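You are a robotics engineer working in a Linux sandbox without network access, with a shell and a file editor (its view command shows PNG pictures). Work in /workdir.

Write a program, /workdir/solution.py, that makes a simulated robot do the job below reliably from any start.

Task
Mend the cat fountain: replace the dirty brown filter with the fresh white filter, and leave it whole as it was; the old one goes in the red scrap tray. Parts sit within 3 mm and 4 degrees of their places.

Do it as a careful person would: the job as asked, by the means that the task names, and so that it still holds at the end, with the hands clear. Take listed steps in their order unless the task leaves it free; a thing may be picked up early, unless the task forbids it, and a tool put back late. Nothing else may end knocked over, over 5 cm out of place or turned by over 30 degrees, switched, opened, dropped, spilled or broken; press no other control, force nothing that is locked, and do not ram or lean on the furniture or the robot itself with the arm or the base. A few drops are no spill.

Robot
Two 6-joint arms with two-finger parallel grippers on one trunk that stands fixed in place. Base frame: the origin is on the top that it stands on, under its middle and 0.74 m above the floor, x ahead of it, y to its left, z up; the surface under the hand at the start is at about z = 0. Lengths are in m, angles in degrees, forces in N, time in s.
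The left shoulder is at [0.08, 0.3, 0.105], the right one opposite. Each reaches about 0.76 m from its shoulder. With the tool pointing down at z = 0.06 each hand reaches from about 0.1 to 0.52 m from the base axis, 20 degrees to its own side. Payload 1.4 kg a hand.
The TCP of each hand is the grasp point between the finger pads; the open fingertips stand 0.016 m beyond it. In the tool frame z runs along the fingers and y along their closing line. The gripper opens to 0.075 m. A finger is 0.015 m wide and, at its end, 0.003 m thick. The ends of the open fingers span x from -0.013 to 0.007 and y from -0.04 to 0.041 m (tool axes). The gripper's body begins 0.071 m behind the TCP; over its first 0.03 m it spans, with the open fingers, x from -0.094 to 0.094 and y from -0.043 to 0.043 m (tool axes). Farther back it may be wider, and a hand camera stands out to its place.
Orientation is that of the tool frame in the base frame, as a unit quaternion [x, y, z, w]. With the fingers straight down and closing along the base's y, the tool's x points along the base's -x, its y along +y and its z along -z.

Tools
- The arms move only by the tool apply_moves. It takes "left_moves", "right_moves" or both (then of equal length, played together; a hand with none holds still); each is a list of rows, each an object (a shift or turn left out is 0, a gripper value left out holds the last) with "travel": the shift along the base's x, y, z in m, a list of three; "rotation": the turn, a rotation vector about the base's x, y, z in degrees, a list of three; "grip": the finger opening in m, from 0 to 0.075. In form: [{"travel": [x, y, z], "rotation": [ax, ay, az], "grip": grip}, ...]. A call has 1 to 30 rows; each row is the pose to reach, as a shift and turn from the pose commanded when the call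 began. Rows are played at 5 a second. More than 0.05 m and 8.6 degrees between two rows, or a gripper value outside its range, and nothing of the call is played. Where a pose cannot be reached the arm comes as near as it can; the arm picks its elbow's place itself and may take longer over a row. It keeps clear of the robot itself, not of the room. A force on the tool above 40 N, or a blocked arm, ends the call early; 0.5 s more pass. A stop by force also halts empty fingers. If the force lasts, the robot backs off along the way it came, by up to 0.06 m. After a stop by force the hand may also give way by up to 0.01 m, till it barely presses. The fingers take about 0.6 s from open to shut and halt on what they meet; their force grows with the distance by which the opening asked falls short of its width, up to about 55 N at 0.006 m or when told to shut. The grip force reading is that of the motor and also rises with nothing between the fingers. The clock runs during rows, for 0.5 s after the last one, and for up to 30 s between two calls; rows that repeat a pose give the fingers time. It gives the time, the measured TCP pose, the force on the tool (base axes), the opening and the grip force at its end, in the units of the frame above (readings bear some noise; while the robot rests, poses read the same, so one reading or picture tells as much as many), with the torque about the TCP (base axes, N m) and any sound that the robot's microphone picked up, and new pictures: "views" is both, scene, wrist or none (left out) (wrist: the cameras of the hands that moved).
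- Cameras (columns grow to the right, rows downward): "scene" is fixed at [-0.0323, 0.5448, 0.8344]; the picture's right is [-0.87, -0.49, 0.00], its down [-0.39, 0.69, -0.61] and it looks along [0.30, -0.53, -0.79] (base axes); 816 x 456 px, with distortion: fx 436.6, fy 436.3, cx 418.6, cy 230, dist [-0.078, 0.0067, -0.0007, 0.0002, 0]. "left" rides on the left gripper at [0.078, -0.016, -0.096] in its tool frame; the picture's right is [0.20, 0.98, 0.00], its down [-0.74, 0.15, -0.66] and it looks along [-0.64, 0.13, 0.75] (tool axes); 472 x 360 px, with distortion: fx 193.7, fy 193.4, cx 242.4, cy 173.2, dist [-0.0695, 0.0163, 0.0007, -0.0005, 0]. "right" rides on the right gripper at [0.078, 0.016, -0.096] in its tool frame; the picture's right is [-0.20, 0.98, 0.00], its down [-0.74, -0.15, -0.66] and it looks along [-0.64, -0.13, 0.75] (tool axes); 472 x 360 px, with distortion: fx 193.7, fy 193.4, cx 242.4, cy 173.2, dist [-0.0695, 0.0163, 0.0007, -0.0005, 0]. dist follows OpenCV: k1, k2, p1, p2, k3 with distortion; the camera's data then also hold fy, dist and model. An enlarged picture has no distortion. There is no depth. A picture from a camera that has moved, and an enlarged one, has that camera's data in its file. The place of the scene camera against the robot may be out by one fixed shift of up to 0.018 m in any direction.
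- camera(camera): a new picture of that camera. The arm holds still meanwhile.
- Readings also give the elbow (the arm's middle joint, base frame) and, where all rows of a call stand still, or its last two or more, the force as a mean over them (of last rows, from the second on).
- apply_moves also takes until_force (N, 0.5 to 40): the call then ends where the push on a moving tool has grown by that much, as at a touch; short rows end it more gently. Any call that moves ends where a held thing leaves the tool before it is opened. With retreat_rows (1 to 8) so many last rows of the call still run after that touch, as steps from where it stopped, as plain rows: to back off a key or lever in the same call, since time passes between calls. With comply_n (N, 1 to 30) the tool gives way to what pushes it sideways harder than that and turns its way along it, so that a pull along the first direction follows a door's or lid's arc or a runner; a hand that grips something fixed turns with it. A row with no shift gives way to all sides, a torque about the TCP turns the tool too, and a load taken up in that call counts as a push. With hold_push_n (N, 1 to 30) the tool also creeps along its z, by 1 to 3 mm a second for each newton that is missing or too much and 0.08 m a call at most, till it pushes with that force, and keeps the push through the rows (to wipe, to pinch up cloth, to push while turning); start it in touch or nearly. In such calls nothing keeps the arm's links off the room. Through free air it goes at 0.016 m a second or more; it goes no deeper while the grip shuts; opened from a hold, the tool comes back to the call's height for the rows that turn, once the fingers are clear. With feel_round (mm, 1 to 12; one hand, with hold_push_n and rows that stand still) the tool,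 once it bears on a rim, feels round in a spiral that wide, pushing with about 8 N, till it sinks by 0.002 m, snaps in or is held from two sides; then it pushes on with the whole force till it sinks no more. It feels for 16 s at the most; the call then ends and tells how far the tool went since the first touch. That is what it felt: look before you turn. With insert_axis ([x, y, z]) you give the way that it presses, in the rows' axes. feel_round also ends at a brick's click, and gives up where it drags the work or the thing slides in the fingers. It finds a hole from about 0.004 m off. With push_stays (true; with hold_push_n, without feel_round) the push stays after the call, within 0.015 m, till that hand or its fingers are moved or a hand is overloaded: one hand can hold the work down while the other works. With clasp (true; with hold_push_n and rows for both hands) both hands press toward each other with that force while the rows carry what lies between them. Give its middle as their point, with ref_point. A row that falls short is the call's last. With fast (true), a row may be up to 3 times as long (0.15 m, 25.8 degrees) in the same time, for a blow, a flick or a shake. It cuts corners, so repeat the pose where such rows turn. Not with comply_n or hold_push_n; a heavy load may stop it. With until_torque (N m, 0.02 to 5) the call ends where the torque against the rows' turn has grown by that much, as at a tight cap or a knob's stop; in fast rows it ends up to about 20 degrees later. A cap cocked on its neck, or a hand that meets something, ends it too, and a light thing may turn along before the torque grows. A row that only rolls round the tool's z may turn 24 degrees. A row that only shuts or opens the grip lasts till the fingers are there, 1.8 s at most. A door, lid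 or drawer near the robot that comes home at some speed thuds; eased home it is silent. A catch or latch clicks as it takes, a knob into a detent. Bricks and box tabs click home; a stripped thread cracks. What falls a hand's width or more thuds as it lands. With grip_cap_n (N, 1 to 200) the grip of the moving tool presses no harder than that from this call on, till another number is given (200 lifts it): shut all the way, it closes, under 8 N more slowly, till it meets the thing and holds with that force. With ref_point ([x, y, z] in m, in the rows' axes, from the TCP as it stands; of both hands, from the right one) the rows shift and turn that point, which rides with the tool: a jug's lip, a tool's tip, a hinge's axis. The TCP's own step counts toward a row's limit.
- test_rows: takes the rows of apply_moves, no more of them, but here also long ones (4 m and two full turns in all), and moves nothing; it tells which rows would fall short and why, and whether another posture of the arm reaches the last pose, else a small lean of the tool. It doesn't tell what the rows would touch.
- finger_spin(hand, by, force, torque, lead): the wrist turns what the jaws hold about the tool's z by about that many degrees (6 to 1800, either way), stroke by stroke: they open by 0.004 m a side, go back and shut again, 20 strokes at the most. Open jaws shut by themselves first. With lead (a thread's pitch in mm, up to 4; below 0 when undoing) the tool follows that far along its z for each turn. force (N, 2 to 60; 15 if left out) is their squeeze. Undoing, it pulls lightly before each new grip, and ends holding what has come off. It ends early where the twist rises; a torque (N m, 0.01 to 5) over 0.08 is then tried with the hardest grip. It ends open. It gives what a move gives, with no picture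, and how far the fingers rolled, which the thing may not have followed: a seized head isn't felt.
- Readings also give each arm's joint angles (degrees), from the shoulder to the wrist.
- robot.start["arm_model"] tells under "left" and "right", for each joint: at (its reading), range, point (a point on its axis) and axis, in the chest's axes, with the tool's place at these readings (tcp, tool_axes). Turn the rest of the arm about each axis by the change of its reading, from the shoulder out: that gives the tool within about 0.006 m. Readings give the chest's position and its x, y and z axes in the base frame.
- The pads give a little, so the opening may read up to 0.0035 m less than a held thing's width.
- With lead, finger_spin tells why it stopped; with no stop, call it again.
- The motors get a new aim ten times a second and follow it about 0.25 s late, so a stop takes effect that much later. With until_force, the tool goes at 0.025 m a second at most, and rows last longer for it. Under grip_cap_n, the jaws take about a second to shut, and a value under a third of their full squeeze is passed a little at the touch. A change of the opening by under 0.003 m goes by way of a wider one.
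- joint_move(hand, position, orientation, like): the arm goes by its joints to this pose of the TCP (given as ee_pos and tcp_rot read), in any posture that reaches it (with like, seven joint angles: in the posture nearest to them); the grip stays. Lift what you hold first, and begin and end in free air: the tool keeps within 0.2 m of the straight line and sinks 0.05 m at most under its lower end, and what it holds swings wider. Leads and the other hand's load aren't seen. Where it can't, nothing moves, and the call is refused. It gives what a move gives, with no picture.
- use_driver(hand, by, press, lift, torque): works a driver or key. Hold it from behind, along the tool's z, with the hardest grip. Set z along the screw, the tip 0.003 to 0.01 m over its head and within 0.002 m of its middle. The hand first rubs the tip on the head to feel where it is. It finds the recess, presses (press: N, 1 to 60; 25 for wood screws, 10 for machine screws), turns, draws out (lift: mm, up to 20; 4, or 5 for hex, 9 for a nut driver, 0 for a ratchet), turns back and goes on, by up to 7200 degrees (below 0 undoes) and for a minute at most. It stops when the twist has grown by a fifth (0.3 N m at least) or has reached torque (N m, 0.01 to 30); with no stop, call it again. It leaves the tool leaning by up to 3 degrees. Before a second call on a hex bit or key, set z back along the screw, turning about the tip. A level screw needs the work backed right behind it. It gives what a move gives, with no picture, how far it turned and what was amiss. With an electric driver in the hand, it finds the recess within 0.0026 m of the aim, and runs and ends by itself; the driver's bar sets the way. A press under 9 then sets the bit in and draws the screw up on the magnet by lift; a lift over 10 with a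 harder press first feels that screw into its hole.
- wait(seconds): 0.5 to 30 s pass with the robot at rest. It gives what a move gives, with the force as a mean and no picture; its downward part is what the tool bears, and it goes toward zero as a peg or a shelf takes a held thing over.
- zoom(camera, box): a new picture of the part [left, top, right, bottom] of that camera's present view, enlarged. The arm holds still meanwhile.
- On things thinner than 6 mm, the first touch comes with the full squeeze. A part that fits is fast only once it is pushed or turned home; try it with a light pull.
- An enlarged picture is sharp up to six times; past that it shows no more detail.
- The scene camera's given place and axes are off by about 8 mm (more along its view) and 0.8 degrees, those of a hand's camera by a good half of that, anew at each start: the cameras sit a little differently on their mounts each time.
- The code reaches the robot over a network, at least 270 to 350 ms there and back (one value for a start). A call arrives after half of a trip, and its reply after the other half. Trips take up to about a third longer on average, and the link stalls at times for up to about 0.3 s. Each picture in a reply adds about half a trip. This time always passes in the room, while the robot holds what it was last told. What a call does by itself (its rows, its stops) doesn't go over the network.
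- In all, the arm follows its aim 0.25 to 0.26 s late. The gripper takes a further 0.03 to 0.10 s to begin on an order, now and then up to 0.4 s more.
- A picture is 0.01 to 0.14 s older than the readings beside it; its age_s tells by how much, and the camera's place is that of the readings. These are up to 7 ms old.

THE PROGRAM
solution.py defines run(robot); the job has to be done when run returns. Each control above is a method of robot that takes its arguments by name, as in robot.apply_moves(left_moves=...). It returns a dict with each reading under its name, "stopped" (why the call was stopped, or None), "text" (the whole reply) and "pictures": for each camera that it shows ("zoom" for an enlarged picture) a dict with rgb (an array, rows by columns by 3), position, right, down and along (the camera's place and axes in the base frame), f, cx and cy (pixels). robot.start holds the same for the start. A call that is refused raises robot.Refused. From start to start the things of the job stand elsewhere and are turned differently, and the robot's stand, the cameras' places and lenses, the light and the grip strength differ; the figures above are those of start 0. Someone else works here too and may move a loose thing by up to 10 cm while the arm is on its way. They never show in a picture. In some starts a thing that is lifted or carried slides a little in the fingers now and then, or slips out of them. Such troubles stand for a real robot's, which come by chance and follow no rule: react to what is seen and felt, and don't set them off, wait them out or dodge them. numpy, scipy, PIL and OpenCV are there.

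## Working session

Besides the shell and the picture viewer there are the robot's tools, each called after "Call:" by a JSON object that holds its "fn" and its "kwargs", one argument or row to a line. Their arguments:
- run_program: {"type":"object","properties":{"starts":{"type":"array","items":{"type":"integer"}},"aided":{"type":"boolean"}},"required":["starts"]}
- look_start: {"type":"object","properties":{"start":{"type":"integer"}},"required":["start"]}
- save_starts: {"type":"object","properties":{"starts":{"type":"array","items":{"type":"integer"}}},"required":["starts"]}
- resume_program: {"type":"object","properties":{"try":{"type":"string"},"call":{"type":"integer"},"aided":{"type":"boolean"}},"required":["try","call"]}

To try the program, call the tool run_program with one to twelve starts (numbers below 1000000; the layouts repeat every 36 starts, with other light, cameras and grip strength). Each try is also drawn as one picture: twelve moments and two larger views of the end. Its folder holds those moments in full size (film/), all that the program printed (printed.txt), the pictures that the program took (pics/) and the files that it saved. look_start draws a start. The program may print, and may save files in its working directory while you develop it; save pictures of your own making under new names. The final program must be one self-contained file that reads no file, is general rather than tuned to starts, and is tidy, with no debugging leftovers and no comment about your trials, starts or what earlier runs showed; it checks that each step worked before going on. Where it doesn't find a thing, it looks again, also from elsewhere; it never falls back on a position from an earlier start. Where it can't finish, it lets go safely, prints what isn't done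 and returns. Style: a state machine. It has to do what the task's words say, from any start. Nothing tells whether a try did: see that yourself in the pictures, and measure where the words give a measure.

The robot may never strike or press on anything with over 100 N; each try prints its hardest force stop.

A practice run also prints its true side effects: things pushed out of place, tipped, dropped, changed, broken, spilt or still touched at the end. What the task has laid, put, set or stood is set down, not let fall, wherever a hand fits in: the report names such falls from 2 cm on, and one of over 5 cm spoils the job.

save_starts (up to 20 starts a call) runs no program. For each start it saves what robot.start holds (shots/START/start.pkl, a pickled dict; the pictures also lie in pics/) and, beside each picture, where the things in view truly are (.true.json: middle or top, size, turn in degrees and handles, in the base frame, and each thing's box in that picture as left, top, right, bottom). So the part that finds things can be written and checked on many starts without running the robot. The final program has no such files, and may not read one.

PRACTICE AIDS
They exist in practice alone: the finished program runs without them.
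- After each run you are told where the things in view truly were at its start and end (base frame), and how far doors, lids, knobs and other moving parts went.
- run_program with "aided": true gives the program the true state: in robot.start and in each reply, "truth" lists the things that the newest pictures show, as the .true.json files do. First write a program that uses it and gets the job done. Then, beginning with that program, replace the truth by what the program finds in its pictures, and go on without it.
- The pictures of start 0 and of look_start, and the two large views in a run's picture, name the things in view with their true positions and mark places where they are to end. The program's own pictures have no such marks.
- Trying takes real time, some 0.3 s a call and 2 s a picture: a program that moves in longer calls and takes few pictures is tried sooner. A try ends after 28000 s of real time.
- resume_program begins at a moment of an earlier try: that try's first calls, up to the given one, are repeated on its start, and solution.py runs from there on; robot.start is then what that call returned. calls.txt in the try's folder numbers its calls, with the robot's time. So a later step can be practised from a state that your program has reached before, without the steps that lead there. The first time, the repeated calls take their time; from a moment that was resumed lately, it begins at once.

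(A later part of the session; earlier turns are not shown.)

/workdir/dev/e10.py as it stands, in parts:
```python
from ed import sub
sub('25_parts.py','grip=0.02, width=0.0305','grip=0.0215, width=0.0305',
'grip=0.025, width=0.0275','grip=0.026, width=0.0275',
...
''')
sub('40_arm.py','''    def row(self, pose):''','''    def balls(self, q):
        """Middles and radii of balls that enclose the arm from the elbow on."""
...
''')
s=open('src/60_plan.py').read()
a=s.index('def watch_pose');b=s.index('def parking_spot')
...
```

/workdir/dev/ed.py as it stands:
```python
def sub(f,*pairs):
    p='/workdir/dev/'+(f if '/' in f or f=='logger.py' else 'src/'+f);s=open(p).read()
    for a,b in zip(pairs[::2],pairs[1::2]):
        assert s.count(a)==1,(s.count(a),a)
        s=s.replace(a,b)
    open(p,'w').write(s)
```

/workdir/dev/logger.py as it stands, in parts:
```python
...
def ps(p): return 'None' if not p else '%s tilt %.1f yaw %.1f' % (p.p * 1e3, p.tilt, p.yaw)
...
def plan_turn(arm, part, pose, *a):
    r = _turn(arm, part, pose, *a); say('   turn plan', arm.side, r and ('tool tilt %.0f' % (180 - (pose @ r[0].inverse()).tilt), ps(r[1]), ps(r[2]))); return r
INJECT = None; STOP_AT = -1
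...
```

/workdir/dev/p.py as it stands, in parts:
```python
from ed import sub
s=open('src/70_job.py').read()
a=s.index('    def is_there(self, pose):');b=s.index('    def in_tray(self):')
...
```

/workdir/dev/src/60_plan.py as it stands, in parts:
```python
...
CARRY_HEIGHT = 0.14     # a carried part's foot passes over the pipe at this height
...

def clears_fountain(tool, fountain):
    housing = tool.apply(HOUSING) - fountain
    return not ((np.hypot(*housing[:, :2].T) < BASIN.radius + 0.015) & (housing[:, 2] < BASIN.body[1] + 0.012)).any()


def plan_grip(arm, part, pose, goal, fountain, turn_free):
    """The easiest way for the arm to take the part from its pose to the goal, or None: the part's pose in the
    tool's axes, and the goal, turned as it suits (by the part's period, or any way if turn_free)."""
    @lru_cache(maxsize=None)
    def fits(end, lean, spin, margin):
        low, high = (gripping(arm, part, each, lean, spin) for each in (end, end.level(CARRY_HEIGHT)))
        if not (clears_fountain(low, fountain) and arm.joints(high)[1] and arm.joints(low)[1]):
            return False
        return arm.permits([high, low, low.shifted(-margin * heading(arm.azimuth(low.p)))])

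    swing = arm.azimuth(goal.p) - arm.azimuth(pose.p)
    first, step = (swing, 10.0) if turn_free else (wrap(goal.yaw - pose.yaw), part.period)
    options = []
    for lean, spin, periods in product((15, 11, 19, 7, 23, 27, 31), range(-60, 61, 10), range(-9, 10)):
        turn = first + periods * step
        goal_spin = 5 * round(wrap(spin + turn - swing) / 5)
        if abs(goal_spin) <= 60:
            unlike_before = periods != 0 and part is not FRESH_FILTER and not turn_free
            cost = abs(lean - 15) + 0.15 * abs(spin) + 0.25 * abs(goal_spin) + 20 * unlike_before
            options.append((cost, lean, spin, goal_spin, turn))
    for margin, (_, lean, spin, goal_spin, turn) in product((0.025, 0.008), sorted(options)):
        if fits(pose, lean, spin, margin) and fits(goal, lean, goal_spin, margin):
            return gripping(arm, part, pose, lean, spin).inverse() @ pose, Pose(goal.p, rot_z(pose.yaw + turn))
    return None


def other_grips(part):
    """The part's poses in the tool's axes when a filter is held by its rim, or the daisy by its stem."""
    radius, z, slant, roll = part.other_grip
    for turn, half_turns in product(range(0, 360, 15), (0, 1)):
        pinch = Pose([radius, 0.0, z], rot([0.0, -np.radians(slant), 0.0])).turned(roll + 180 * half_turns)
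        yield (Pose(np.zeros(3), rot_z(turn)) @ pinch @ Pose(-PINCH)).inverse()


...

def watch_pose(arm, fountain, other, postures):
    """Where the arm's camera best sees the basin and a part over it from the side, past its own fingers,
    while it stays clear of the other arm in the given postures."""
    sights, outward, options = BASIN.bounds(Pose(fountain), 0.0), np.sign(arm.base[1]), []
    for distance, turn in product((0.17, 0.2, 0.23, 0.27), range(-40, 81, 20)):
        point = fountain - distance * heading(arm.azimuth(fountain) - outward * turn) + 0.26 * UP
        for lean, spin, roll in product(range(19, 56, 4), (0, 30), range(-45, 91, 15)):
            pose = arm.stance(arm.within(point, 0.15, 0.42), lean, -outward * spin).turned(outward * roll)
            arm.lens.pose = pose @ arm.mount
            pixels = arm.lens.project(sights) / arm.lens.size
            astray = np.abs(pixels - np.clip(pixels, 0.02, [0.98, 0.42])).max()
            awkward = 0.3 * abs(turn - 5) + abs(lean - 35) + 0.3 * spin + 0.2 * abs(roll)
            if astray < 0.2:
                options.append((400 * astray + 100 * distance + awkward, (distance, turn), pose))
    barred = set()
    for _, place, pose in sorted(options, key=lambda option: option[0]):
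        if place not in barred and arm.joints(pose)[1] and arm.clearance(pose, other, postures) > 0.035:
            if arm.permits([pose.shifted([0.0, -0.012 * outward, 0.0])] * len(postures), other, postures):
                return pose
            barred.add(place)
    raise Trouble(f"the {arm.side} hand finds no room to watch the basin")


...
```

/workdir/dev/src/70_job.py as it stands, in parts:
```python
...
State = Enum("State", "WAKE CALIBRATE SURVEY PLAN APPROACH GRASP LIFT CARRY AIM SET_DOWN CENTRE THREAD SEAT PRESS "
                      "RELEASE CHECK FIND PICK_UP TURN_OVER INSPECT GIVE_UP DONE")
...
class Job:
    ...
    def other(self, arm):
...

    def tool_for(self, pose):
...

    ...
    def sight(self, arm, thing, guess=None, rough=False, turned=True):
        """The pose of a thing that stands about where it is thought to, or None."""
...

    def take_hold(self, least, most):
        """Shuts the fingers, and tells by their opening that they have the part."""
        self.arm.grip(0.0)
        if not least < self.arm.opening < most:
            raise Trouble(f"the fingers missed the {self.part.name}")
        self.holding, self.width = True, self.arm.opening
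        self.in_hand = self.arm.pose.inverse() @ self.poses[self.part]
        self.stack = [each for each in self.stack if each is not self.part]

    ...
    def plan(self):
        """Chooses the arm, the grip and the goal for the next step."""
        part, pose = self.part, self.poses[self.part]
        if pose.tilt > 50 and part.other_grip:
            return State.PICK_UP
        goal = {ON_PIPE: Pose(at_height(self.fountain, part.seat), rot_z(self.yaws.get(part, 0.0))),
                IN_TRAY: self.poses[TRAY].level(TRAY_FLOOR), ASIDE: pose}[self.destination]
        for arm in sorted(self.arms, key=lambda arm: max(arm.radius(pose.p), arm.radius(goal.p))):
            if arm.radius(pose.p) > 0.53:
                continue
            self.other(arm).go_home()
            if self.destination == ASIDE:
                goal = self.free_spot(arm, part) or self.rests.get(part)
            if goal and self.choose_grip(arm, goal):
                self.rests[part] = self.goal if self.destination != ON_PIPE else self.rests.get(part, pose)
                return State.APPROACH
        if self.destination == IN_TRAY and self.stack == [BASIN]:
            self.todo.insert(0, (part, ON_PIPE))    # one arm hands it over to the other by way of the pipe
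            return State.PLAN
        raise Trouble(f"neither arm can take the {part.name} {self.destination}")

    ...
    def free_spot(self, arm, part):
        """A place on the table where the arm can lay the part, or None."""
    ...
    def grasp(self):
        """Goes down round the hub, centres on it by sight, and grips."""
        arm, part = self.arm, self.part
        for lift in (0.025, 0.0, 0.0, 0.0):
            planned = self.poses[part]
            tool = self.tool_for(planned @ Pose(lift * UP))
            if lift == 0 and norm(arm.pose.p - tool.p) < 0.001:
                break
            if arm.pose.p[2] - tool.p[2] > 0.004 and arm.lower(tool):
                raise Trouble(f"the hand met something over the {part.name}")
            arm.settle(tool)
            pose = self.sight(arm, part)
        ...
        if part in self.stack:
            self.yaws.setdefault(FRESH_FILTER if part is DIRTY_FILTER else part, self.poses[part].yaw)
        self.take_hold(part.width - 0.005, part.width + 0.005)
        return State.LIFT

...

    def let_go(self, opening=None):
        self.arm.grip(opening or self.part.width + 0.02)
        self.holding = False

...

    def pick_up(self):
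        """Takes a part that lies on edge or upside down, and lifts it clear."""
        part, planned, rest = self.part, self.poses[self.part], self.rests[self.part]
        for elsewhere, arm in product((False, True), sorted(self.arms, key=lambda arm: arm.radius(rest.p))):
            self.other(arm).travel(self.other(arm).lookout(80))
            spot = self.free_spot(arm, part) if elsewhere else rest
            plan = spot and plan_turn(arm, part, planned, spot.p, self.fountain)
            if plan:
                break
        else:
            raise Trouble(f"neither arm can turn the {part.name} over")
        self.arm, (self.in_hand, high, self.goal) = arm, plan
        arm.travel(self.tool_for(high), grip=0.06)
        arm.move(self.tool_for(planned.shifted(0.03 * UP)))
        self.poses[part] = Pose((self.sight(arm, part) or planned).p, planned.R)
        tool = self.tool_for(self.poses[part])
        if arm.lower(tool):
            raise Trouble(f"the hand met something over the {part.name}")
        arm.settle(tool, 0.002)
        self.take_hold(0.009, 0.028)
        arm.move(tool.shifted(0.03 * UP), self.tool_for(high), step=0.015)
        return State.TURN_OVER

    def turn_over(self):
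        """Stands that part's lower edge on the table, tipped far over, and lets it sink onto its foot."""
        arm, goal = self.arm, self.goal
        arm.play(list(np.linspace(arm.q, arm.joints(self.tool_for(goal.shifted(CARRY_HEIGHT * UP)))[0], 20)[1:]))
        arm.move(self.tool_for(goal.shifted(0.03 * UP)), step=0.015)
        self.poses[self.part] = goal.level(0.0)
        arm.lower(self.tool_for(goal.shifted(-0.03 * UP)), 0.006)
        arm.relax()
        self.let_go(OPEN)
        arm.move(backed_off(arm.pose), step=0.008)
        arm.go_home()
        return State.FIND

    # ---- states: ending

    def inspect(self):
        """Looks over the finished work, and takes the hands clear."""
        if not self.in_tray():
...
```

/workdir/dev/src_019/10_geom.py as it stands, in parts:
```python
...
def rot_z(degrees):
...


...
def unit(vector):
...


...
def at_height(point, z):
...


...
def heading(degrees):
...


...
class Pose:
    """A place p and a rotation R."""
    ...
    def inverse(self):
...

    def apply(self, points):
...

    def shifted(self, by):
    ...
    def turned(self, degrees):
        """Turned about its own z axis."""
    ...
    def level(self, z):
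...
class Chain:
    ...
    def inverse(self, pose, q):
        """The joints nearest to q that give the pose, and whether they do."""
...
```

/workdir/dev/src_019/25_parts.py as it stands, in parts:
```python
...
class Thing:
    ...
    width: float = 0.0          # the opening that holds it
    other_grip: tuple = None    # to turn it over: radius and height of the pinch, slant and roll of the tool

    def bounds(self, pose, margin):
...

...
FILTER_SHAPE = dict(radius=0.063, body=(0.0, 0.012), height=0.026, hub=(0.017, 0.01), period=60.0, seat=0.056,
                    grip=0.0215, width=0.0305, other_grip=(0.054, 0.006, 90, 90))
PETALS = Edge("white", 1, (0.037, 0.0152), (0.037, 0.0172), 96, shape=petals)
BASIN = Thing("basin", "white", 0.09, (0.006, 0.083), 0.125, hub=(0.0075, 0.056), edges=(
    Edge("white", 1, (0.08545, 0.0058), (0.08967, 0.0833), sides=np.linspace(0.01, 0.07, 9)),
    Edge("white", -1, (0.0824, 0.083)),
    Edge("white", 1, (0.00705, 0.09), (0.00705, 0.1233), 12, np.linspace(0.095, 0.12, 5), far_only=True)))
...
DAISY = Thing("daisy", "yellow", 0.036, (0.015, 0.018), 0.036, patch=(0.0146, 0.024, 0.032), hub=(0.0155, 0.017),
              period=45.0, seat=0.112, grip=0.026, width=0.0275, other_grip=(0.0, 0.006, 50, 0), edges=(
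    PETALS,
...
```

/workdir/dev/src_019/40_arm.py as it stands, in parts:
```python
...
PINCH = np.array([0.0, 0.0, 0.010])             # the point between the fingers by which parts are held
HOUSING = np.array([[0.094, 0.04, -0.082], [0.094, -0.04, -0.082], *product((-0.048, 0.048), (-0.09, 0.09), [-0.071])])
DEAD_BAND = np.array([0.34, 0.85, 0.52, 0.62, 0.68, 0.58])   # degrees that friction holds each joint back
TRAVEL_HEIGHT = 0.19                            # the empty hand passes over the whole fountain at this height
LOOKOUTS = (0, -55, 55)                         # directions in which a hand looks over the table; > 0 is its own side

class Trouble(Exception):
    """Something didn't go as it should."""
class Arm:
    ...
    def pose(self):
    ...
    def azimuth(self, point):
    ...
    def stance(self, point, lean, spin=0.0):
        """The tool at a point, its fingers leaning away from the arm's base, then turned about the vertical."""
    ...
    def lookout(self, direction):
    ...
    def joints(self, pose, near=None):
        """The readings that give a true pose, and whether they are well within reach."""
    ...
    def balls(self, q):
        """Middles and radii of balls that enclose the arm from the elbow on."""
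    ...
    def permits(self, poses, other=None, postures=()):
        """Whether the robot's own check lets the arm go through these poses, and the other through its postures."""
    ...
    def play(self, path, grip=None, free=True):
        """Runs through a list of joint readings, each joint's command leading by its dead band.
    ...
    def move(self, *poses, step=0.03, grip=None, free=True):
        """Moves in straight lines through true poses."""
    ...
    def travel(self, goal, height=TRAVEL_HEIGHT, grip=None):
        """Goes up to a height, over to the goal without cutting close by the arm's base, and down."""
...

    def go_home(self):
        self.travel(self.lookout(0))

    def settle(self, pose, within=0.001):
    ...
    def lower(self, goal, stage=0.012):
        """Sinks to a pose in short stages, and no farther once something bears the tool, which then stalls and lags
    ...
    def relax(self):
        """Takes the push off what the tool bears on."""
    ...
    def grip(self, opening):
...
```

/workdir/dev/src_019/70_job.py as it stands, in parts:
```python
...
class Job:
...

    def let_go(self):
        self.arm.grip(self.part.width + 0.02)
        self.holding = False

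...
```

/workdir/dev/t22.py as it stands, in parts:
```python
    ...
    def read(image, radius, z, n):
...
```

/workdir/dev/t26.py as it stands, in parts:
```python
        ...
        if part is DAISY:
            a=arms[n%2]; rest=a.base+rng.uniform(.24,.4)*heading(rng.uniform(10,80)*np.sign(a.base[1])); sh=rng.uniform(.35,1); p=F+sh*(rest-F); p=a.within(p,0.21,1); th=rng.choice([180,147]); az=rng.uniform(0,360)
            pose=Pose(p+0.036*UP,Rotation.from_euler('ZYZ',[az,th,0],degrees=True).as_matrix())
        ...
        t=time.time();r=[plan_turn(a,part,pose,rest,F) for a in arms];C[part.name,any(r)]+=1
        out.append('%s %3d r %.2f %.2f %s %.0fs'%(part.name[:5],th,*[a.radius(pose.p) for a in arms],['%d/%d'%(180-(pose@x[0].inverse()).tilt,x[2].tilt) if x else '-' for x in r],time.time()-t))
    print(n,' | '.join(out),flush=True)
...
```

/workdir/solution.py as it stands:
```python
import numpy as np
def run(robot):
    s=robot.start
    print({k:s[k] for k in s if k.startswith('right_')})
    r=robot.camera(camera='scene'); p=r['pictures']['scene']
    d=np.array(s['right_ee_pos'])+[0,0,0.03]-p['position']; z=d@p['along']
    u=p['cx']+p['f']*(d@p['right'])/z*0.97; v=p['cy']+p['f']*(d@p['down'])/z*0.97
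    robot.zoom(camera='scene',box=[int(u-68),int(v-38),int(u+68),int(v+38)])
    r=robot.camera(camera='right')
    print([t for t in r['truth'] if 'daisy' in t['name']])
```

View /workdir/dev/a.jpg

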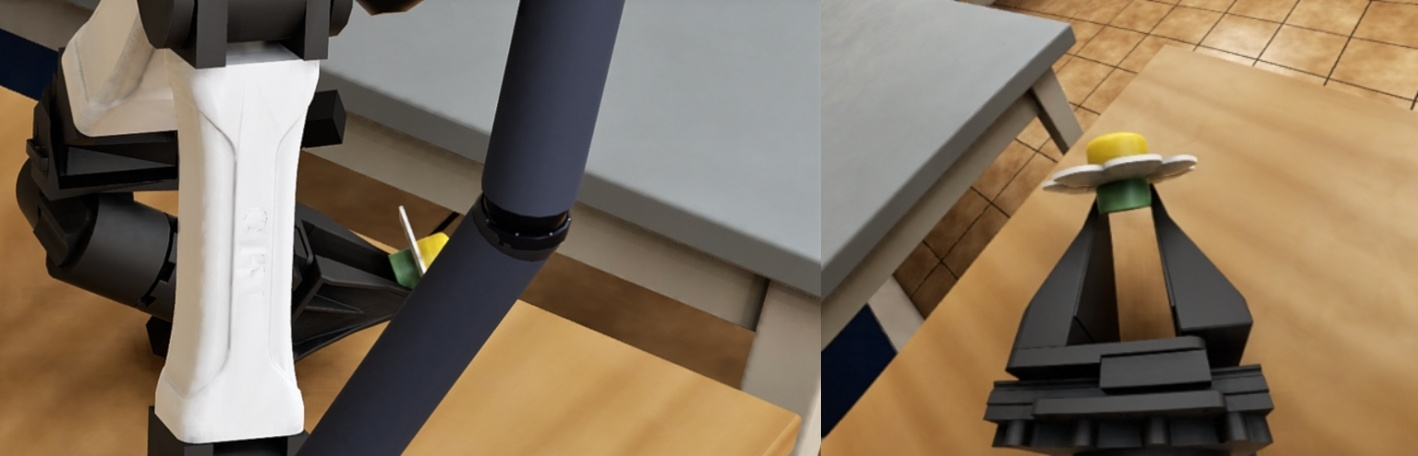

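```bash
cd /workdir/dev; python3 - <<'P'
from ed import sub
sub('25_parts.py','''    other_grip: tuple = None    # to turn it over: radius and height of the pinch, slant and roll of the tool
''','''    rim: tuple = None           # radius, height and thickness where it is pinched to be turned over
''','other_grip=(0.054, 0.006, 90, 90))','rim=(0.054, 0.006, 0.012))','other_grip=(0.0, 0.006, 50, 0), edges','rim=(0.027, 0.016, 0.002), edges')
sub('40_arm.py','''HOUSING = np.array([[0.094, 0.04, -0.082], [0.094, -0.04, -0.082], *product((-0.048, 0.048), (-0.09, 0.09), [-0.071])])
''','''HAND = np.array([[a * x, b * y, z] for a, b in product(np.linspace(-1, 1, 9), np.linspace(-1, 1, 5))
                 for x, y, z in ((0.026, 0.04, -0.022), (0.035, 0.047, -0.041), (0.044, 0.054, -0.06),
                                 (0.094, 0.043, -0.075))])
''','LOOKOUTS = (0, -55, 55)                         #','LOOKOUTS = (0, -55, 55, 100)                    #',
'''    def go_home(self):''','''    def swing(self, goal, grip=None):
        """Goes to a pose by turning all joints evenly."""
        self.play(list(np.linspace(self.q, self.joints(goal)[0], 20)[1:]), grip)

    def go_home(self):''')
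s=open('src/60_plan.py').read()
a=s.index('def clears_fountain');b=s.index('def plan_grip')
s=s[:a]+'''def keeps_clear(tool, fountain):
    """Whether the hand stays off the table, the basin's wall and the dish's edge."""
    hand = tool.apply(HAND) - fountain
    on_wall = (np.abs(np.hypot(*hand[:, :2].T) - BASIN.radius + 0.005) < 0.014) & (hand[:, 2] < 0.1)
    return hand[:, 2].min() > 0.003 and not on_wall.any()


'''+s[b:]
a=s.index('def other_grips');b=s.index('def watch_pose')
s=s[:a]+'''def rim_grips(part, pose):
    """The ways to pinch a part's rim, steepest first: its pose in the tool's axes, and its pose once pinched.
    The fingers can't lie flat on the table, so they tip up a part that does."""
    radius, z, _ = part.rim
    middle, grips = pose.apply(z * UP), []
    for turn, roll in product(range(0, 360, 15), (90, -90)):
        pinch = Pose([radius, 0.0, z], rot([0.0, -np.pi / 2, 0.0])).turned(roll)
        tool = Pose(np.zeros(3), rot_z(turn)) @ pinch @ Pose(-PINCH)
        lean = 180 - (pose @ tool).tilt
        if lean < (100 if pose.tilt > 120 else 55):
            tip = rot(np.radians(max(lean - 65, 0)) * unit(np.cross(UP, (pose @ tool).R[:, 2]) + 1e-9))
            grips.append((lean, tool.inverse(), Pose(middle + tip @ (pose.p - middle), tip @ pose.R)))
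    return [grip[1:] for grip in sorted(grips, key=lambda grip: grip[0])]


def drawn_back(tool):
    return tool @ Pose(-0.04 * UP)


def plan_turn(arm, part, pose, spot, fountain):
    """How the arm takes a part that lies on edge or upside down, and lays it nearly flat on the spot, or None:
    the part's pose in the tool's axes, and its poses when pinched, when lifted and when laid."""
    def hanging(point, R, z):
        return Pose(at_height(point, z - part.bounds(Pose(np.zeros(3), R), 0.0)[:, 2].min()), R)

    def fits(pose, low=False):
        tools = pose @ in_hand.inverse(), drawn_back(pose @ in_hand.inverse())
        if not all(keeps_clear(tool, fountain) and arm.joints(tool)[1] for tool in tools):
            return False
        middles, radii = arm.balls(arm.joints(tools[1])[0])
        gaps = np.maximum(np.hypot(*(middles - fountain)[:, :2].T) - BASIN.radius, middles[:, 2] - 0.1) - radii
        return not low or gaps.min() > 0

    clear = pose.p + 0.04 * unit(at_height(pose.p - fountain, 0.0))
    outward = np.cross(heading(arm.azimuth(pose.p)), UP)
    for in_hand, pinched in rim_grips(part, pose):
        highs = (hanging(clear, rot(angle * outward) @ pinched.R, CARRY_HEIGHT) for angle in np.arange(0, 0.9, 0.1))
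        high = fits(pinched, low=pose.tilt > 120) and next(filter(fits, highs), None)
        if not high or not arm.permits([each @ in_hand.inverse() for each in (high, pinched)]):
            continue
        for lean, spin, roll in product((65, 60, 55), sorted(range(-100, 101, 20), key=abs), (90, -90)):
            R = arm.stance(spot, lean, spin).turned(roll).R @ in_hand.R
            over, laid = hanging(spot, R, CARRY_HEIGHT), hanging(spot, R, 0.0)
            if laid.tilt < 90 and fits(laid, low=True) and fits(over):
                if arm.permits([each @ in_hand.inverse() for each in (high, over, laid)]):
                    return in_hand, pinched, high, laid
    return None


'''+s[b:]
s=s.replace('clears_fountain(low','keeps_clear(low')
open('src/60_plan.py','w').write(s)
s=open('src/70_job.py').read()
a=s.index('    def pick_up');b=s.index('    # ---- states: ending')
s=s[:a]+'''    def pick_up(self):
        """Takes a part that lies on edge or upside down by its rim, and lifts it clear."""
        part, planned, rest = self.part, self.poses[self.part], self.rests[self.part]
        self.arm.go_home()
        for elsewhere, arm in product((False, True), sorted(self.arms, key=lambda arm: arm.radius(rest.p))):
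            self.other(arm).travel(self.other(arm).lookout(100))
            spot = self.free_spot(arm, part) if elsewhere else rest
            arm.go_home()
            plan = spot and plan_turn(arm, part, planned, spot.p, self.fountain)
            if plan:
                break
        else:
            raise Trouble(f"neither arm can turn the {part.name} over")
        self.arm, (self.in_hand, pinched, high, self.goal) = arm, plan
        arm.swing(self.tool_for(high), grip=part.width + 0.018)
        arm.move(drawn_back(self.tool_for(pinched)), step=0.015)
        self.poses[part] = pinched.shifted((self.sight(arm, part) or planned).p - planned.p)
        tool = self.tool_for(self.poses[part])
        arm.settle(drawn_back(tool), 0.002)
        if arm.lower(tool):
            raise Trouble(f"the hand met something by the {part.name}")
        self.take_hold(part.rim[2])
        arm.move(tool.shifted(0.03 * UP), self.tool_for(high), step=0.015)
        return State.TURN_OVER

    def turn_over(self):
        """Turns that part's top up, stands its lower edge on the table, and lets it sink onto its foot."""
        arm, goal = self.arm, self.goal
        arm.swing(self.tool_for(goal.shifted(CARRY_HEIGHT * UP)))
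        arm.move(self.tool_for(goal.shifted(0.03 * UP)), step=0.015)
        self.poses[self.part] = goal.level(0.0)
        arm.lower(self.tool_for(goal.shifted(-0.03 * UP)), 0.006)
        arm.relax()
        self.let_go()
        arm.move(drawn_back(arm.pose).shifted(-0.01 * UP), step=0.008)
        arm.swing(self.tool_for(goal.shifted(CARRY_HEIGHT * UP)))
        arm.swing(arm.lookout(0))
        return State.FIND

'''+s[b:]
open('src/70_job.py','w').write(s)
sub('70_job.py','pose.tilt > 50 and part.other_grip','pose.tilt > 50 and part.rim',
'def take_hold(self, least, most):','def take_hold(self, width):','if not least < self.arm.opening < most:','if abs(self.arm.opening - width) > 0.005:',
'self.take_hold(part.width - 0.005, part.width + 0.005)','self.take_hold(part.width)',
'''    def let_go(self, opening=None):
        self.arm.grip(opening or self.part.width + 0.02)''','''    def let_go(self):
        self.arm.grip(self.part.width + 0.02)''',
'''        arm.swing(self.tool_for(goal.shifted(CARRY_HEIGHT * UP)))
        arm.swing(arm.lookout(0))''','''        arm.move(arm.pose.shifted(CARRY_HEIGHT * UP))
        arm.swing(arm.lookout(0))''')
sub('logger.py',"ps(r[1]), ps(r[2])))","ps(r[1]), ps(r[2]), ps(r[3])))")
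P
sed -i 's/x\[2\].tilt/x[3].tilt/; s/(pose@x\[0\].inverse())/(x[1]@x[0].inverse())/; s/\[180,147\]/[180,158]/' t26.py; python3 t26.py 0 | cut -c1-140 | awk 'NR%3==0 || /Counter/'
```

```text
2 fresh  89 r 0.44 0.32 ['-', '15/30'] 0s | dirty  79 r 0.27 0.43 ['-', '-'] 7s | daisy 180 r 0.21 0.64 ['-', '-'] 5s
5 fresh  65 r 0.51 0.25 ['24/25', '-'] 0s | dirty  67 r 0.40 0.31 ['-', '-'] 2s | daisy 180 r 0.89 0.38 ['-', '65/25'] 2s
8 fresh  63 r 0.59 0.17 ['-', '-'] 6s | dirty  73 r 0.40 0.28 ['-', '33/25'] 1s | daisy 158 r 0.21 0.70 ['-', '-'] 13s
11 fresh  67 r 0.47 0.36 ['22/35', '26/25'] 1s | dirty  60 r 0.28 0.45 ['-', '29/35'] 1s | daisy 158 r 0.68 0.21 ['-', '-'] 1s
14 fresh  78 r 0.44 0.31 ['-', '18/35'] 4s | dirty  85 r 0.30 0.44 ['15/25', '-'] 0s | daisy 158 r 0.21 0.61 ['-', '-'] 0s
18 fresh  58 r 0.48 0.38 ['-', '34/25'] 4s | dirty  86 r 0.31 0.46 ['-', '30/35'] 3s | daisy 180 r 0.29 0.51 ['65/30', '64/30'] 2s
21 fresh  66 r 0.44 0.31 ['-', '37/25'] 5s | dirty  69 r 0.26 0.46 ['-', '20/35'] 1s | daisy 158 r 0.85 0.28 ['-', '-'] 1s
24 fresh  58 r 0.42 0.33 ['31/35', '-'] 1s | dirty  69 r 0.24 0.48 ['-', '20/35'] 2s | daisy 180 r 0.21 0.79 ['65/25', '-'] 2s
27 fresh  61 r 0.49 0.26 ['-', '-'] 2s | dirty  88 r 0.34 0.41 ['-', '15/25'] 2s | daisy 180 r 0.70 0.23 ['-', '-'] 4s
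30 fresh  57 r 0.34 0.39 ['-', '-'] 4s | dirty  89 r 0.33 0.41 ['-', '-'] 1s | daisy 158 r 0.27 0.72 ['-', '-'] 2s
33 fresh  87 r 0.35 0.33 ['-', '-'] 1s | dirty  89 r 0.28 0.43 ['-', '-'] 1s | daisy 158 r 0.81 0.26 ['-', '-'] 1s
Counter({('fresh filter', True): 28, ('dirty filter', True): 26, ('daisy', False): 21, ('daisy', True): 14, ('dirty filter', False): 9, ('fr
```

```bash
cd /workdir/dev; ls; wc -l src/*.py src_019/*.py; cat mk.sh; diff -r src src_019 | wc -l
```

```text
a.jpg
arm0.py
b.jpg
c.jpg
cal.pkl
cal.py
cal2.py
cal3.py
col.py
e1.py
e10.py
e2.py
e3.py
e4.py
e5.py
e6.py
e7.py
e8.py
e9.py
ed.py
geo.py
geo2.py
geo3.py
inj.sh
inj_report.py
kin.py
lib.py
list.txt
logger.py
m0.jpg
m1.jpg
m2.jpg
mk.sh
mont.py
old
p.py
prof.py
sheet.py
show.py
sol_016.py
sol_019.py
src
src_013
src_015
src_019
t1.py
t10.py
t11.py
t12.py
t13.py
t14.py
t15.py
t16.py
t17.py
t18.py
t19.py
t2.py
t20.py
t21.py
t22.py
t23.py
t24.py
t25.py
t26.py
t27.py
t28.py
t29.py
t3.py
t30.py
t31.py
t4.py
t5.py
t6.py
t7.py
t8.py
t9.py
tips.py
vis0.py
   148 src/10_geom.py
    99 src/20_view.py
   112 src/25_parts.py
   247 src/30_fit.py
   219 src/40_arm.py
    66 src/50_calib.py
   134 src/60_plan.py
   569 src/70_job.py
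   148 src_019/10_geom.py
    99 src_019/20_view.py
   112 src_019/25_parts.py
   240 src_019/30_fit.py
   213 src_019/40_arm.py
    66 src_019/50_calib.py
   117 src_019/60_plan.py
   555 src_019/70_job.py
  3144 total
#!/bin/bash
cd /workdir; if [ "$1" = final ]; then cat dev/src/*.py > solution.py; else cat dev/src/*.py dev/logger.py > solution.py; fi
python3 -m py_compile solution.py && wc -l solution.py; python3 -m pyflakes solution.py 2>/dev/null
226
```

```bash
cd /workdir/dev; cat src/10_geom.py src/20_view.py src/25_parts.py
```

```text
"""Mends the cat fountain.

The daisy and the dish are lifted off the basin's pipe and laid aside, the dirty filter goes into the scrap tray,
and the fresh filter, the dish and the daisy are threaded back on. Things are found by colour and measured by
fitting their outlines to the pictures of the hands' cameras; `Job` is the state machine that does the work.
"""
from collections import Counter
from contextlib import suppress
from dataclasses import dataclass, replace
from enum import Enum
from functools import lru_cache
from itertools import product

import cv2
import numpy as np
from scipy import ndimage
from scipy.optimize import least_squares
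from scipy.spatial.transform import Rotation

UP = np.array([0.0, 0.0, 1.0])
SIDES = ("left", "right")


# ---------------------------------------------------------------- geometry

def rot(vector):
    """Rotation matrix of a rotation vector in radians."""
    return cv2.Rodrigues(np.asarray(vector, float))[0]


def rot_z(degrees):
    return rot([0.0, 0.0, np.radians(degrees)])


def rot_vector(matrix):
    return Rotation.from_matrix(matrix).as_rotvec()


def unit(vector):
    return vector / np.linalg.norm(vector, axis=-1, keepdims=True)


def norm(vector):
    return float(np.linalg.norm(vector))


def at_height(point, z):
    return np.array([point[0], point[1], z])


def wrap(angle, period=360.0):
    return (angle + period / 2) % period - period / 2


def heading(degrees):
    return rot_z(degrees)[:, 0]


def ring(radius, z, angles):
    return np.stack([radius * np.cos(angles), radius * np.sin(angles), z + 0 * angles], -1)


class Pose:
    """A place p and a rotation R."""

    def __init__(self, p, R=None):
        self.p = np.array(p, float)
        self.R = np.eye(3) if R is None else np.array(R, float)

    def __matmul__(self, other):
        return Pose(self.p + self.R @ other.p, self.R @ other.R)

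    def inverse(self):
        return Pose(-self.R.T @ self.p, self.R.T)

    def apply(self, points):
        return np.asarray(points) @ self.R.T + self.p

    def shifted(self, by):
        return Pose(self.p + by, self.R)

    def turned(self, degrees):
        """Turned about its own z axis."""
        return Pose(self.p, self.R @ rot_z(degrees))

    def level(self, z):
        return Pose(at_height(self.p, z), rot_z(self.yaw))

    def angle_to(self, other):
        return float(np.degrees(norm(rot_vector(other.R @ self.R.T))))

    def toward(self, other, share):
        turn = rot(share * rot_vector(other.R @ self.R.T))
        return Pose(self.p + share * (other.p - self.p), turn @ self.R)

    @property
    def tilt(self):
        return float(np.degrees(np.arccos(np.clip(self.R[2, 2], -1, 1))))

    @property
    def yaw(self):
        return float(np.degrees(np.arctan2(self.R[1, 0] - self.R[0, 1], self.R[0, 0] + self.R[1, 1])))


class Chain:
    """The kinematics of one arm, in the degrees of its six joints."""

    JOINTS = [0, 1, 3, 4, 5, 6]

    def __init__(self, model, chest):
        self.zero = np.array(model["at"])[self.JOINTS]
        self.limits = np.array(model["range"])[self.JOINTS]
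        self.points = np.array(model["point"])[self.JOINTS] + chest
        self.axes = unit(np.array(model["axis"])[self.JOINTS])
        axes = Rotation.from_matrix(np.array(model["tool_axes"]).T).as_matrix()
        self.tool = Pose(np.array(model["tcp"]) + chest, axes)

    def frames(self, q):
        """The tool's pose, and a point and the axis of each joint."""
        R, t, points, axes = np.eye(3), np.zeros(3), [], []
        for point, axis, angle in zip(self.points, self.axes, np.radians(q - self.zero)):
            points.append(R @ point + t)
            axes.append(R @ axis)
            turn = rot(axis * angle)
            t, R = t + R @ (point - turn @ point), R @ turn
        return Pose(t, R) @ self.tool, np.array(points), np.array(axes)

    def forward(self, q):
        return self.frames(q)[0]

    def jacobian(self, q):
        """Shift and turn of the tool for a radian of each joint."""
        tool, points, axes = self.frames(q)
        return tool, np.cross(axes, tool.p - points).T, axes.T

    def inverse(self, pose, q):
        """The joints nearest to q that give the pose, and whether they do."""
        q = np.array(q, float)
        for _ in range(40):
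            tool, shift, turn = self.jacobian(q)
            miss = np.r_[pose.p - tool.p, 0.2 * rot_vector(pose.R @ tool.R.T)]
            if norm(miss) < 2e-5:
                return q, True
            J = np.vstack([shift, 0.2 * turn])
            step = np.degrees(np.linalg.solve(J.T @ J + 1e-5 * np.eye(6), J.T @ miss))
            q += step * min(1.0, 20.0 / np.abs(step).max())
        return q, False



# ---------------------------------------------------------------- pictures

class View:
    """A picture with the pose and the lens of its camera."""

    def __init__(self, picture):
        self.rgb = np.asarray(picture["rgb"]).astype(np.float32)
        axes = np.array([picture["right"], picture["down"], picture["along"]]).T
        self.pose = Pose(picture["position"], Rotation.from_matrix(axes).as_matrix())
        self.f = picture["f"]
        self.K = np.array([[self.f, 0, picture["cx"]], [0, picture.get("fy", self.f), picture["cy"]], [0, 0, 1.0]])
        self.dist = np.array(picture.get("dist", np.zeros(5)), float)
        self.size = np.array(self.rgb.shape[1::-1])
        self.channels, self.masks = colours(self.rgb)

    def project(self, points):
        """Pixels of points; those far outside the field of view land far outside the picture."""
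        c = (points - self.pose.p) @ self.pose.R
        x, y = (c[..., i] / np.maximum(c[..., 2], 1e-4) for i in (0, 1))
        r2 = np.minimum(x * x + y * y, 4.0)
        k1, k2, p1, p2, k3 = self.dist
        gain = 1 + r2 * (k1 + r2 * (k2 + r2 * k3))
        xs, ys = np.clip(x, -2, 2), np.clip(y, -2, 2)
        u = x * gain + 2 * p1 * xs * ys + p2 * (r2 + 2 * xs * xs)
        v = y * gain + 2 * p2 * xs * ys + p1 * (r2 + 2 * ys * ys)
        return np.stack([self.K[0, 0] * u + self.K[0, 2], self.K[1, 1] * v + self.K[1, 2]], -1)

    def rays(self, pixels):
        flat = cv2.undistortPoints(np.array(pixels, float).reshape(-1, 1, 2), self.K, self.dist).reshape(-1, 2)
        return np.c_[flat, np.ones(len(flat))] @ self.pose.R.T

    def on_plane(self, pixels, plane):
        """Where the pixels' rays meet the xy plane of a pose, in that pose's axes."""
        eye, rays = plane.inverse().apply(self.pose.p), self.rays(pixels) @ plane.R
        return eye - rays * (eye[2] / rays[:, 2:])

    def inside(self, pixels, margin=1.0):
        return ((pixels >= margin) & (pixels <= self.size - 1 - margin)).all(-1)

    def scale(self, point):
        """Pixels to a metre at the point."""
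        return self.f / max((point - self.pose.p) @ self.pose.R[:, 2], 0.02)

    def shows(self, points, covers=(), beside=0.0):
        """Which points are in the picture and behind no cover, with no gripper at their pixels (or so far beside)."""
        pixels = self.project(points)
        shown = self.inside(pixels, 4) & (sample(self.masks["gripper"], pixels + beside) < 0.5)
        for cover in covers:
            shown &= ~cover.hides(points, self.pose.p)
        return shown


@dataclass
class Cover:
    """A cylinder round a pose's z axis that hides what lies behind it."""
    pose: Pose
    radius: float
    low: float
    high: float

    def hides(self, points, eye):
        points, eye = self.pose.inverse().apply(points), self.pose.inverse().apply(eye)
        rays = eye - points
        ends = np.sort((np.array([self.low, self.high]) - points[..., 2:]) / (rays[..., 2:] + 1e-9))
        first, last = np.maximum(ends[..., 0], 0.0), np.minimum(ends[..., 1], 1.0)
        points, rays = points[..., :2], rays[..., :2]
        nearest = np.clip(-(points * rays).sum(-1) / ((rays ** 2).sum(-1) + 1e-12), first, last)
        return (last > first) & (np.linalg.norm(points + nearest[..., None] * rays, axis=-1) < self.radius)


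def colours(rgb):
    """For each colour, a picture in which things of that colour are bright, and a mask of where they are.
    The dirty filter is a little greener than the wood."""
    r, g, b = cv2.split(rgb)
    hue, saturation, value = cv2.split(cv2.cvtColor(cv2.blur(rgb, (3, 3)) / 255, cv2.COLOR_RGB2HSV))
    warm = (hue > 20) & (hue < 52) & (saturation > 0.28) & (saturation < 0.78) & (value > 0.22)
    wood_hue = float(np.percentile(hue[warm], 35)) if warm.any() else 33.0
    channels = {"light": g, "white": np.minimum(r, b), "blue": b - r, "yellow": np.minimum(r, g) - b, "red": r - g,
                "green": 2 * (g - r), "brown": np.minimum(1.5 * (g - b), 40 + 4 * (g - b - wood_hue / 60 * (r - b)))}
    black = ((rgb.max(2) < 62) & (np.ptp(rgb, axis=2) < 16)).astype(np.uint8)
    black = cv2.morphologyEx(black, cv2.MORPH_OPEN, np.ones((3, 3), np.uint8))
    masks = {"warm": warm,
             "wood": warm & (hue <= wood_hue + 4),
             "brown": warm & (hue > wood_hue + 4),
             "white": (saturation < 0.24) & (value > 0.36),
             "yellow": (hue > 37) & (hue < 62) & (saturation > 0.68) & (value > 0.25),
             "green": (hue > 90) & (hue < 150) & (saturation > 0.2) & (value > 0.25),
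             "blue": (hue > 180) & (hue < 213) & (saturation > 0.28) & (value > 0.27),
             "red": (np.abs(wrap(hue)) < 16) & (saturation > 0.5) & (value > 0.18),
             "gripper": cv2.dilate(black, np.ones((7, 7), np.uint8))}
    return channels, {name: mask.astype(np.float32) for name, mask in masks.items()}


def sample(image, pixels):
    """The image's values at a list or a grid of pixels."""
    x, y = (np.atleast_2d(np.clip(pixels[..., i], -9999, 9999)).astype(np.float32) for i in (0, 1))
    return cv2.remap(image, x, y, cv2.INTER_LINEAR, borderMode=cv2.BORDER_REPLICATE).reshape(pixels.shape[:-1])


# ---------------------------------------------------------------- the things and their shapes

class Edge:
    """An edge round a thing's axis, given as (radius, height); the colour's contrast falls outward if sign > 0.

    A wall has a foot and a top. From above it shows its foot where it faces the camera, else its top, and at the
    heights of `sides` its two flanks. `shape` scales the radius by the angle.
    """

    def __init__(self, colour, sign, foot, top=None, count=72, sides=None, shape=np.ones_like, far_only=False):
        self.colour, self.sign, self.foot, self.top = colour, sign, foot, top or foot
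        self.sides, self.shape, self.far_only = sides, shape, far_only
        self.angles = (np.arange(count) + 0.5) * 2 * np.pi / count

    def points(self, eye):
        """Points, tangents and outward directions in the thing's axes, seen from the eye."""
        (r0, z0), (r1, z1) = self.foot, self.top
        a, flare = self.angles, (r1 - r0) / max(z1 - z0, 1e-6)
        line = ring(self.shape(a), 0.0, a)
        tangents = unit(ring(self.shape(a + 0.01), 0.0, a + 0.01) - ring(self.shape(a - 0.01), 0.0, a - 0.01))
        outward = np.cross(tangents, UP)
        facing = (((eye - line * r0 - z0 * UP) * (outward - flare * UP)).sum(1) > 0) ^ (eye[2] < 0)
        points = np.where(facing[:, None], line * r0 + z0 * UP, line * r1 + z1 * UP)
        if self.far_only:
            points, tangents, outward = points[~facing], tangents[~facing], outward[~facing]
        reach = (r0 + flare * (eye[2] - z0)) / max(norm(eye[:2]), 1e-6)
        if self.sides is not None and abs(reach) < 0.95:
            heights = np.tile(self.sides, 2)
            a = np.arctan2(eye[1], eye[0]) + np.repeat([-1, 1], len(self.sides)) * np.arccos(reach)
            points = np.vstack([points, ring(r0 + flare * (heights - z0), heights, a)])
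            tangents = np.vstack([tangents, ring(flare, 1.0, a)])
            outward = np.vstack([outward, ring(1.0, 0.0, a)])
        return points, tangents, outward


@dataclass(frozen=True, eq=False)
class Thing:
    """A thing's shape in its own axes, z up from its foot."""
    name: str
    colour: str
    radius: float
    body: tuple                 # between these heights it has about that radius
    height: float
    edges: tuple = ()
    edges_below: tuple = ()     # those that it shows when upside down
    patch: tuple = None         # radius and two heights of what has that colour, if it isn't the body
    hub: tuple = (0.0, 0.0)     # radius and lower end of what stands up in its middle
    period: float = 360.0       # it looks the same after this turn
    seat: float = 0.0           # height of its foot in the whole fountain
    bore: float = 0.0           # height of its bore's mouth
    grip: float = 0.0           # height at which it is held; 0 for what isn't handled
    width: float = 0.0          # the opening that holds it
    rim: tuple = None           # radius, height and thickness where it is pinched to be turned over

    def bounds(self, pose, margin):
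        around = np.radians(np.arange(0, 360, 15))
        return pose.apply(np.vstack([ring(self.radius + margin, z, around) for z in (0.0, self.body[1])]
                                    + [(self.height + margin) * UP]))

    def in_shade(self):
        """As it looks when its wall lies in shade, so that its top edge is its outline."""
        wall, *others = self.edges
        return replace(self, edges=(Edge(wall.colour, wall.sign, wall.top), *others))

    def covers(self, pose):
        return [Cover(pose, self.radius + 0.004, self.body[0] - 0.003, self.body[1] + 0.003),
                Cover(pose, self.hub[0] + 0.003, 0.0, self.height + 0.003)]


def petals(angles):
    return 1 - 0.169 * np.abs(wrap(angles, np.pi / 4) / (np.pi / 8)) ** 3.2


def tray_sides(angles):
    return (np.abs(np.cos(angles)) ** 10 + np.abs(np.sin(angles) * 19 / 17) ** 10) ** -0.1


FILTER_SHAPE = dict(radius=0.063, body=(0.0, 0.012), height=0.026, hub=(0.017, 0.01), period=60.0, seat=0.056,
                    grip=0.0215, width=0.0305, rim=(0.054, 0.006, 0.012))
PETALS = Edge("white", 1, (0.037, 0.0152), (0.037, 0.0172), 96, shape=petals)

BASIN = Thing("basin", "white", 0.09, (0.006, 0.083), 0.125, hub=(0.0075, 0.056), edges=(
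    Edge("white", 1, (0.08545, 0.0058), (0.08967, 0.0833), sides=np.linspace(0.01, 0.07, 9)),
    Edge("white", -1, (0.0824, 0.083)),
    Edge("white", 1, (0.00705, 0.09), (0.00705, 0.1233), 12, np.linspace(0.095, 0.12, 5), far_only=True)))
DIRTY_FILTER = Thing("dirty filter", "brown", **FILTER_SHAPE, edges=(
    Edge("brown", 1, (0.0628, 0.0005), (0.0628, 0.012)),
    Edge("light", -1, (0.0596, 0.012)),
    Edge("light", -1, (0.0075, 0.0256), count=12)))
FRESH_FILTER = Thing("fresh filter", "white", **FILTER_SHAPE, edges=(
    Edge("white", 1, (0.0628, 0.0005), (0.0628, 0.012)),
    Edge("light", -1, (0.0603, 0.012), far_only=True),
    Edge("light", -1, (0.0075, 0.0256), count=12)))
DISH = Thing("dish", "blue", 0.091, (0.004, 0.014), 0.029, hub=(0.019, 0.009), period=20.0, seat=0.08, bore=0.005,
             grip=0.0185, width=0.0386)
DAISY = Thing("daisy", "yellow", 0.036, (0.015, 0.018), 0.036, patch=(0.0146, 0.024, 0.032), hub=(0.0155, 0.017),
              period=45.0, seat=0.112, grip=0.026, width=0.0275, rim=(0.027, 0.016, 0.002), edges=(
    PETALS,
    Edge("yellow", 1, (0.0146, 0.0173), (0.0146, 0.0317), 32, np.linspace(0.02, 0.028, 4)),
    Edge("light", -1, (0.0037, 0.036), count=12)), edges_below=(
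    PETALS,
    Edge("green", 1, (0.011, 0.0), (0.011, 0.015), 32, np.linspace(0.003, 0.012, 4)),
    Edge("light", -1, (0.0073, 0.0), count=16)))
TRAY = Thing("tray", "red", 0.092, (0.004, 0.022), 0.025, period=180.0, edges=(
    Edge("red", 1, (0.093, 0.002), (0.095, 0.024), 192, shape=tray_sides),))

DAISY_STEM = replace(DAISY, colour="green", patch=(0.011, 0.024, 0.034))    # as it lies upside down
FILTERS = (DIRTY_FILTER, FRESH_FILTER)
DISH_HOLES = (0.0548, 0.009)    # radius and height of the ring of holes
TRAY_FLOOR = 0.004
```

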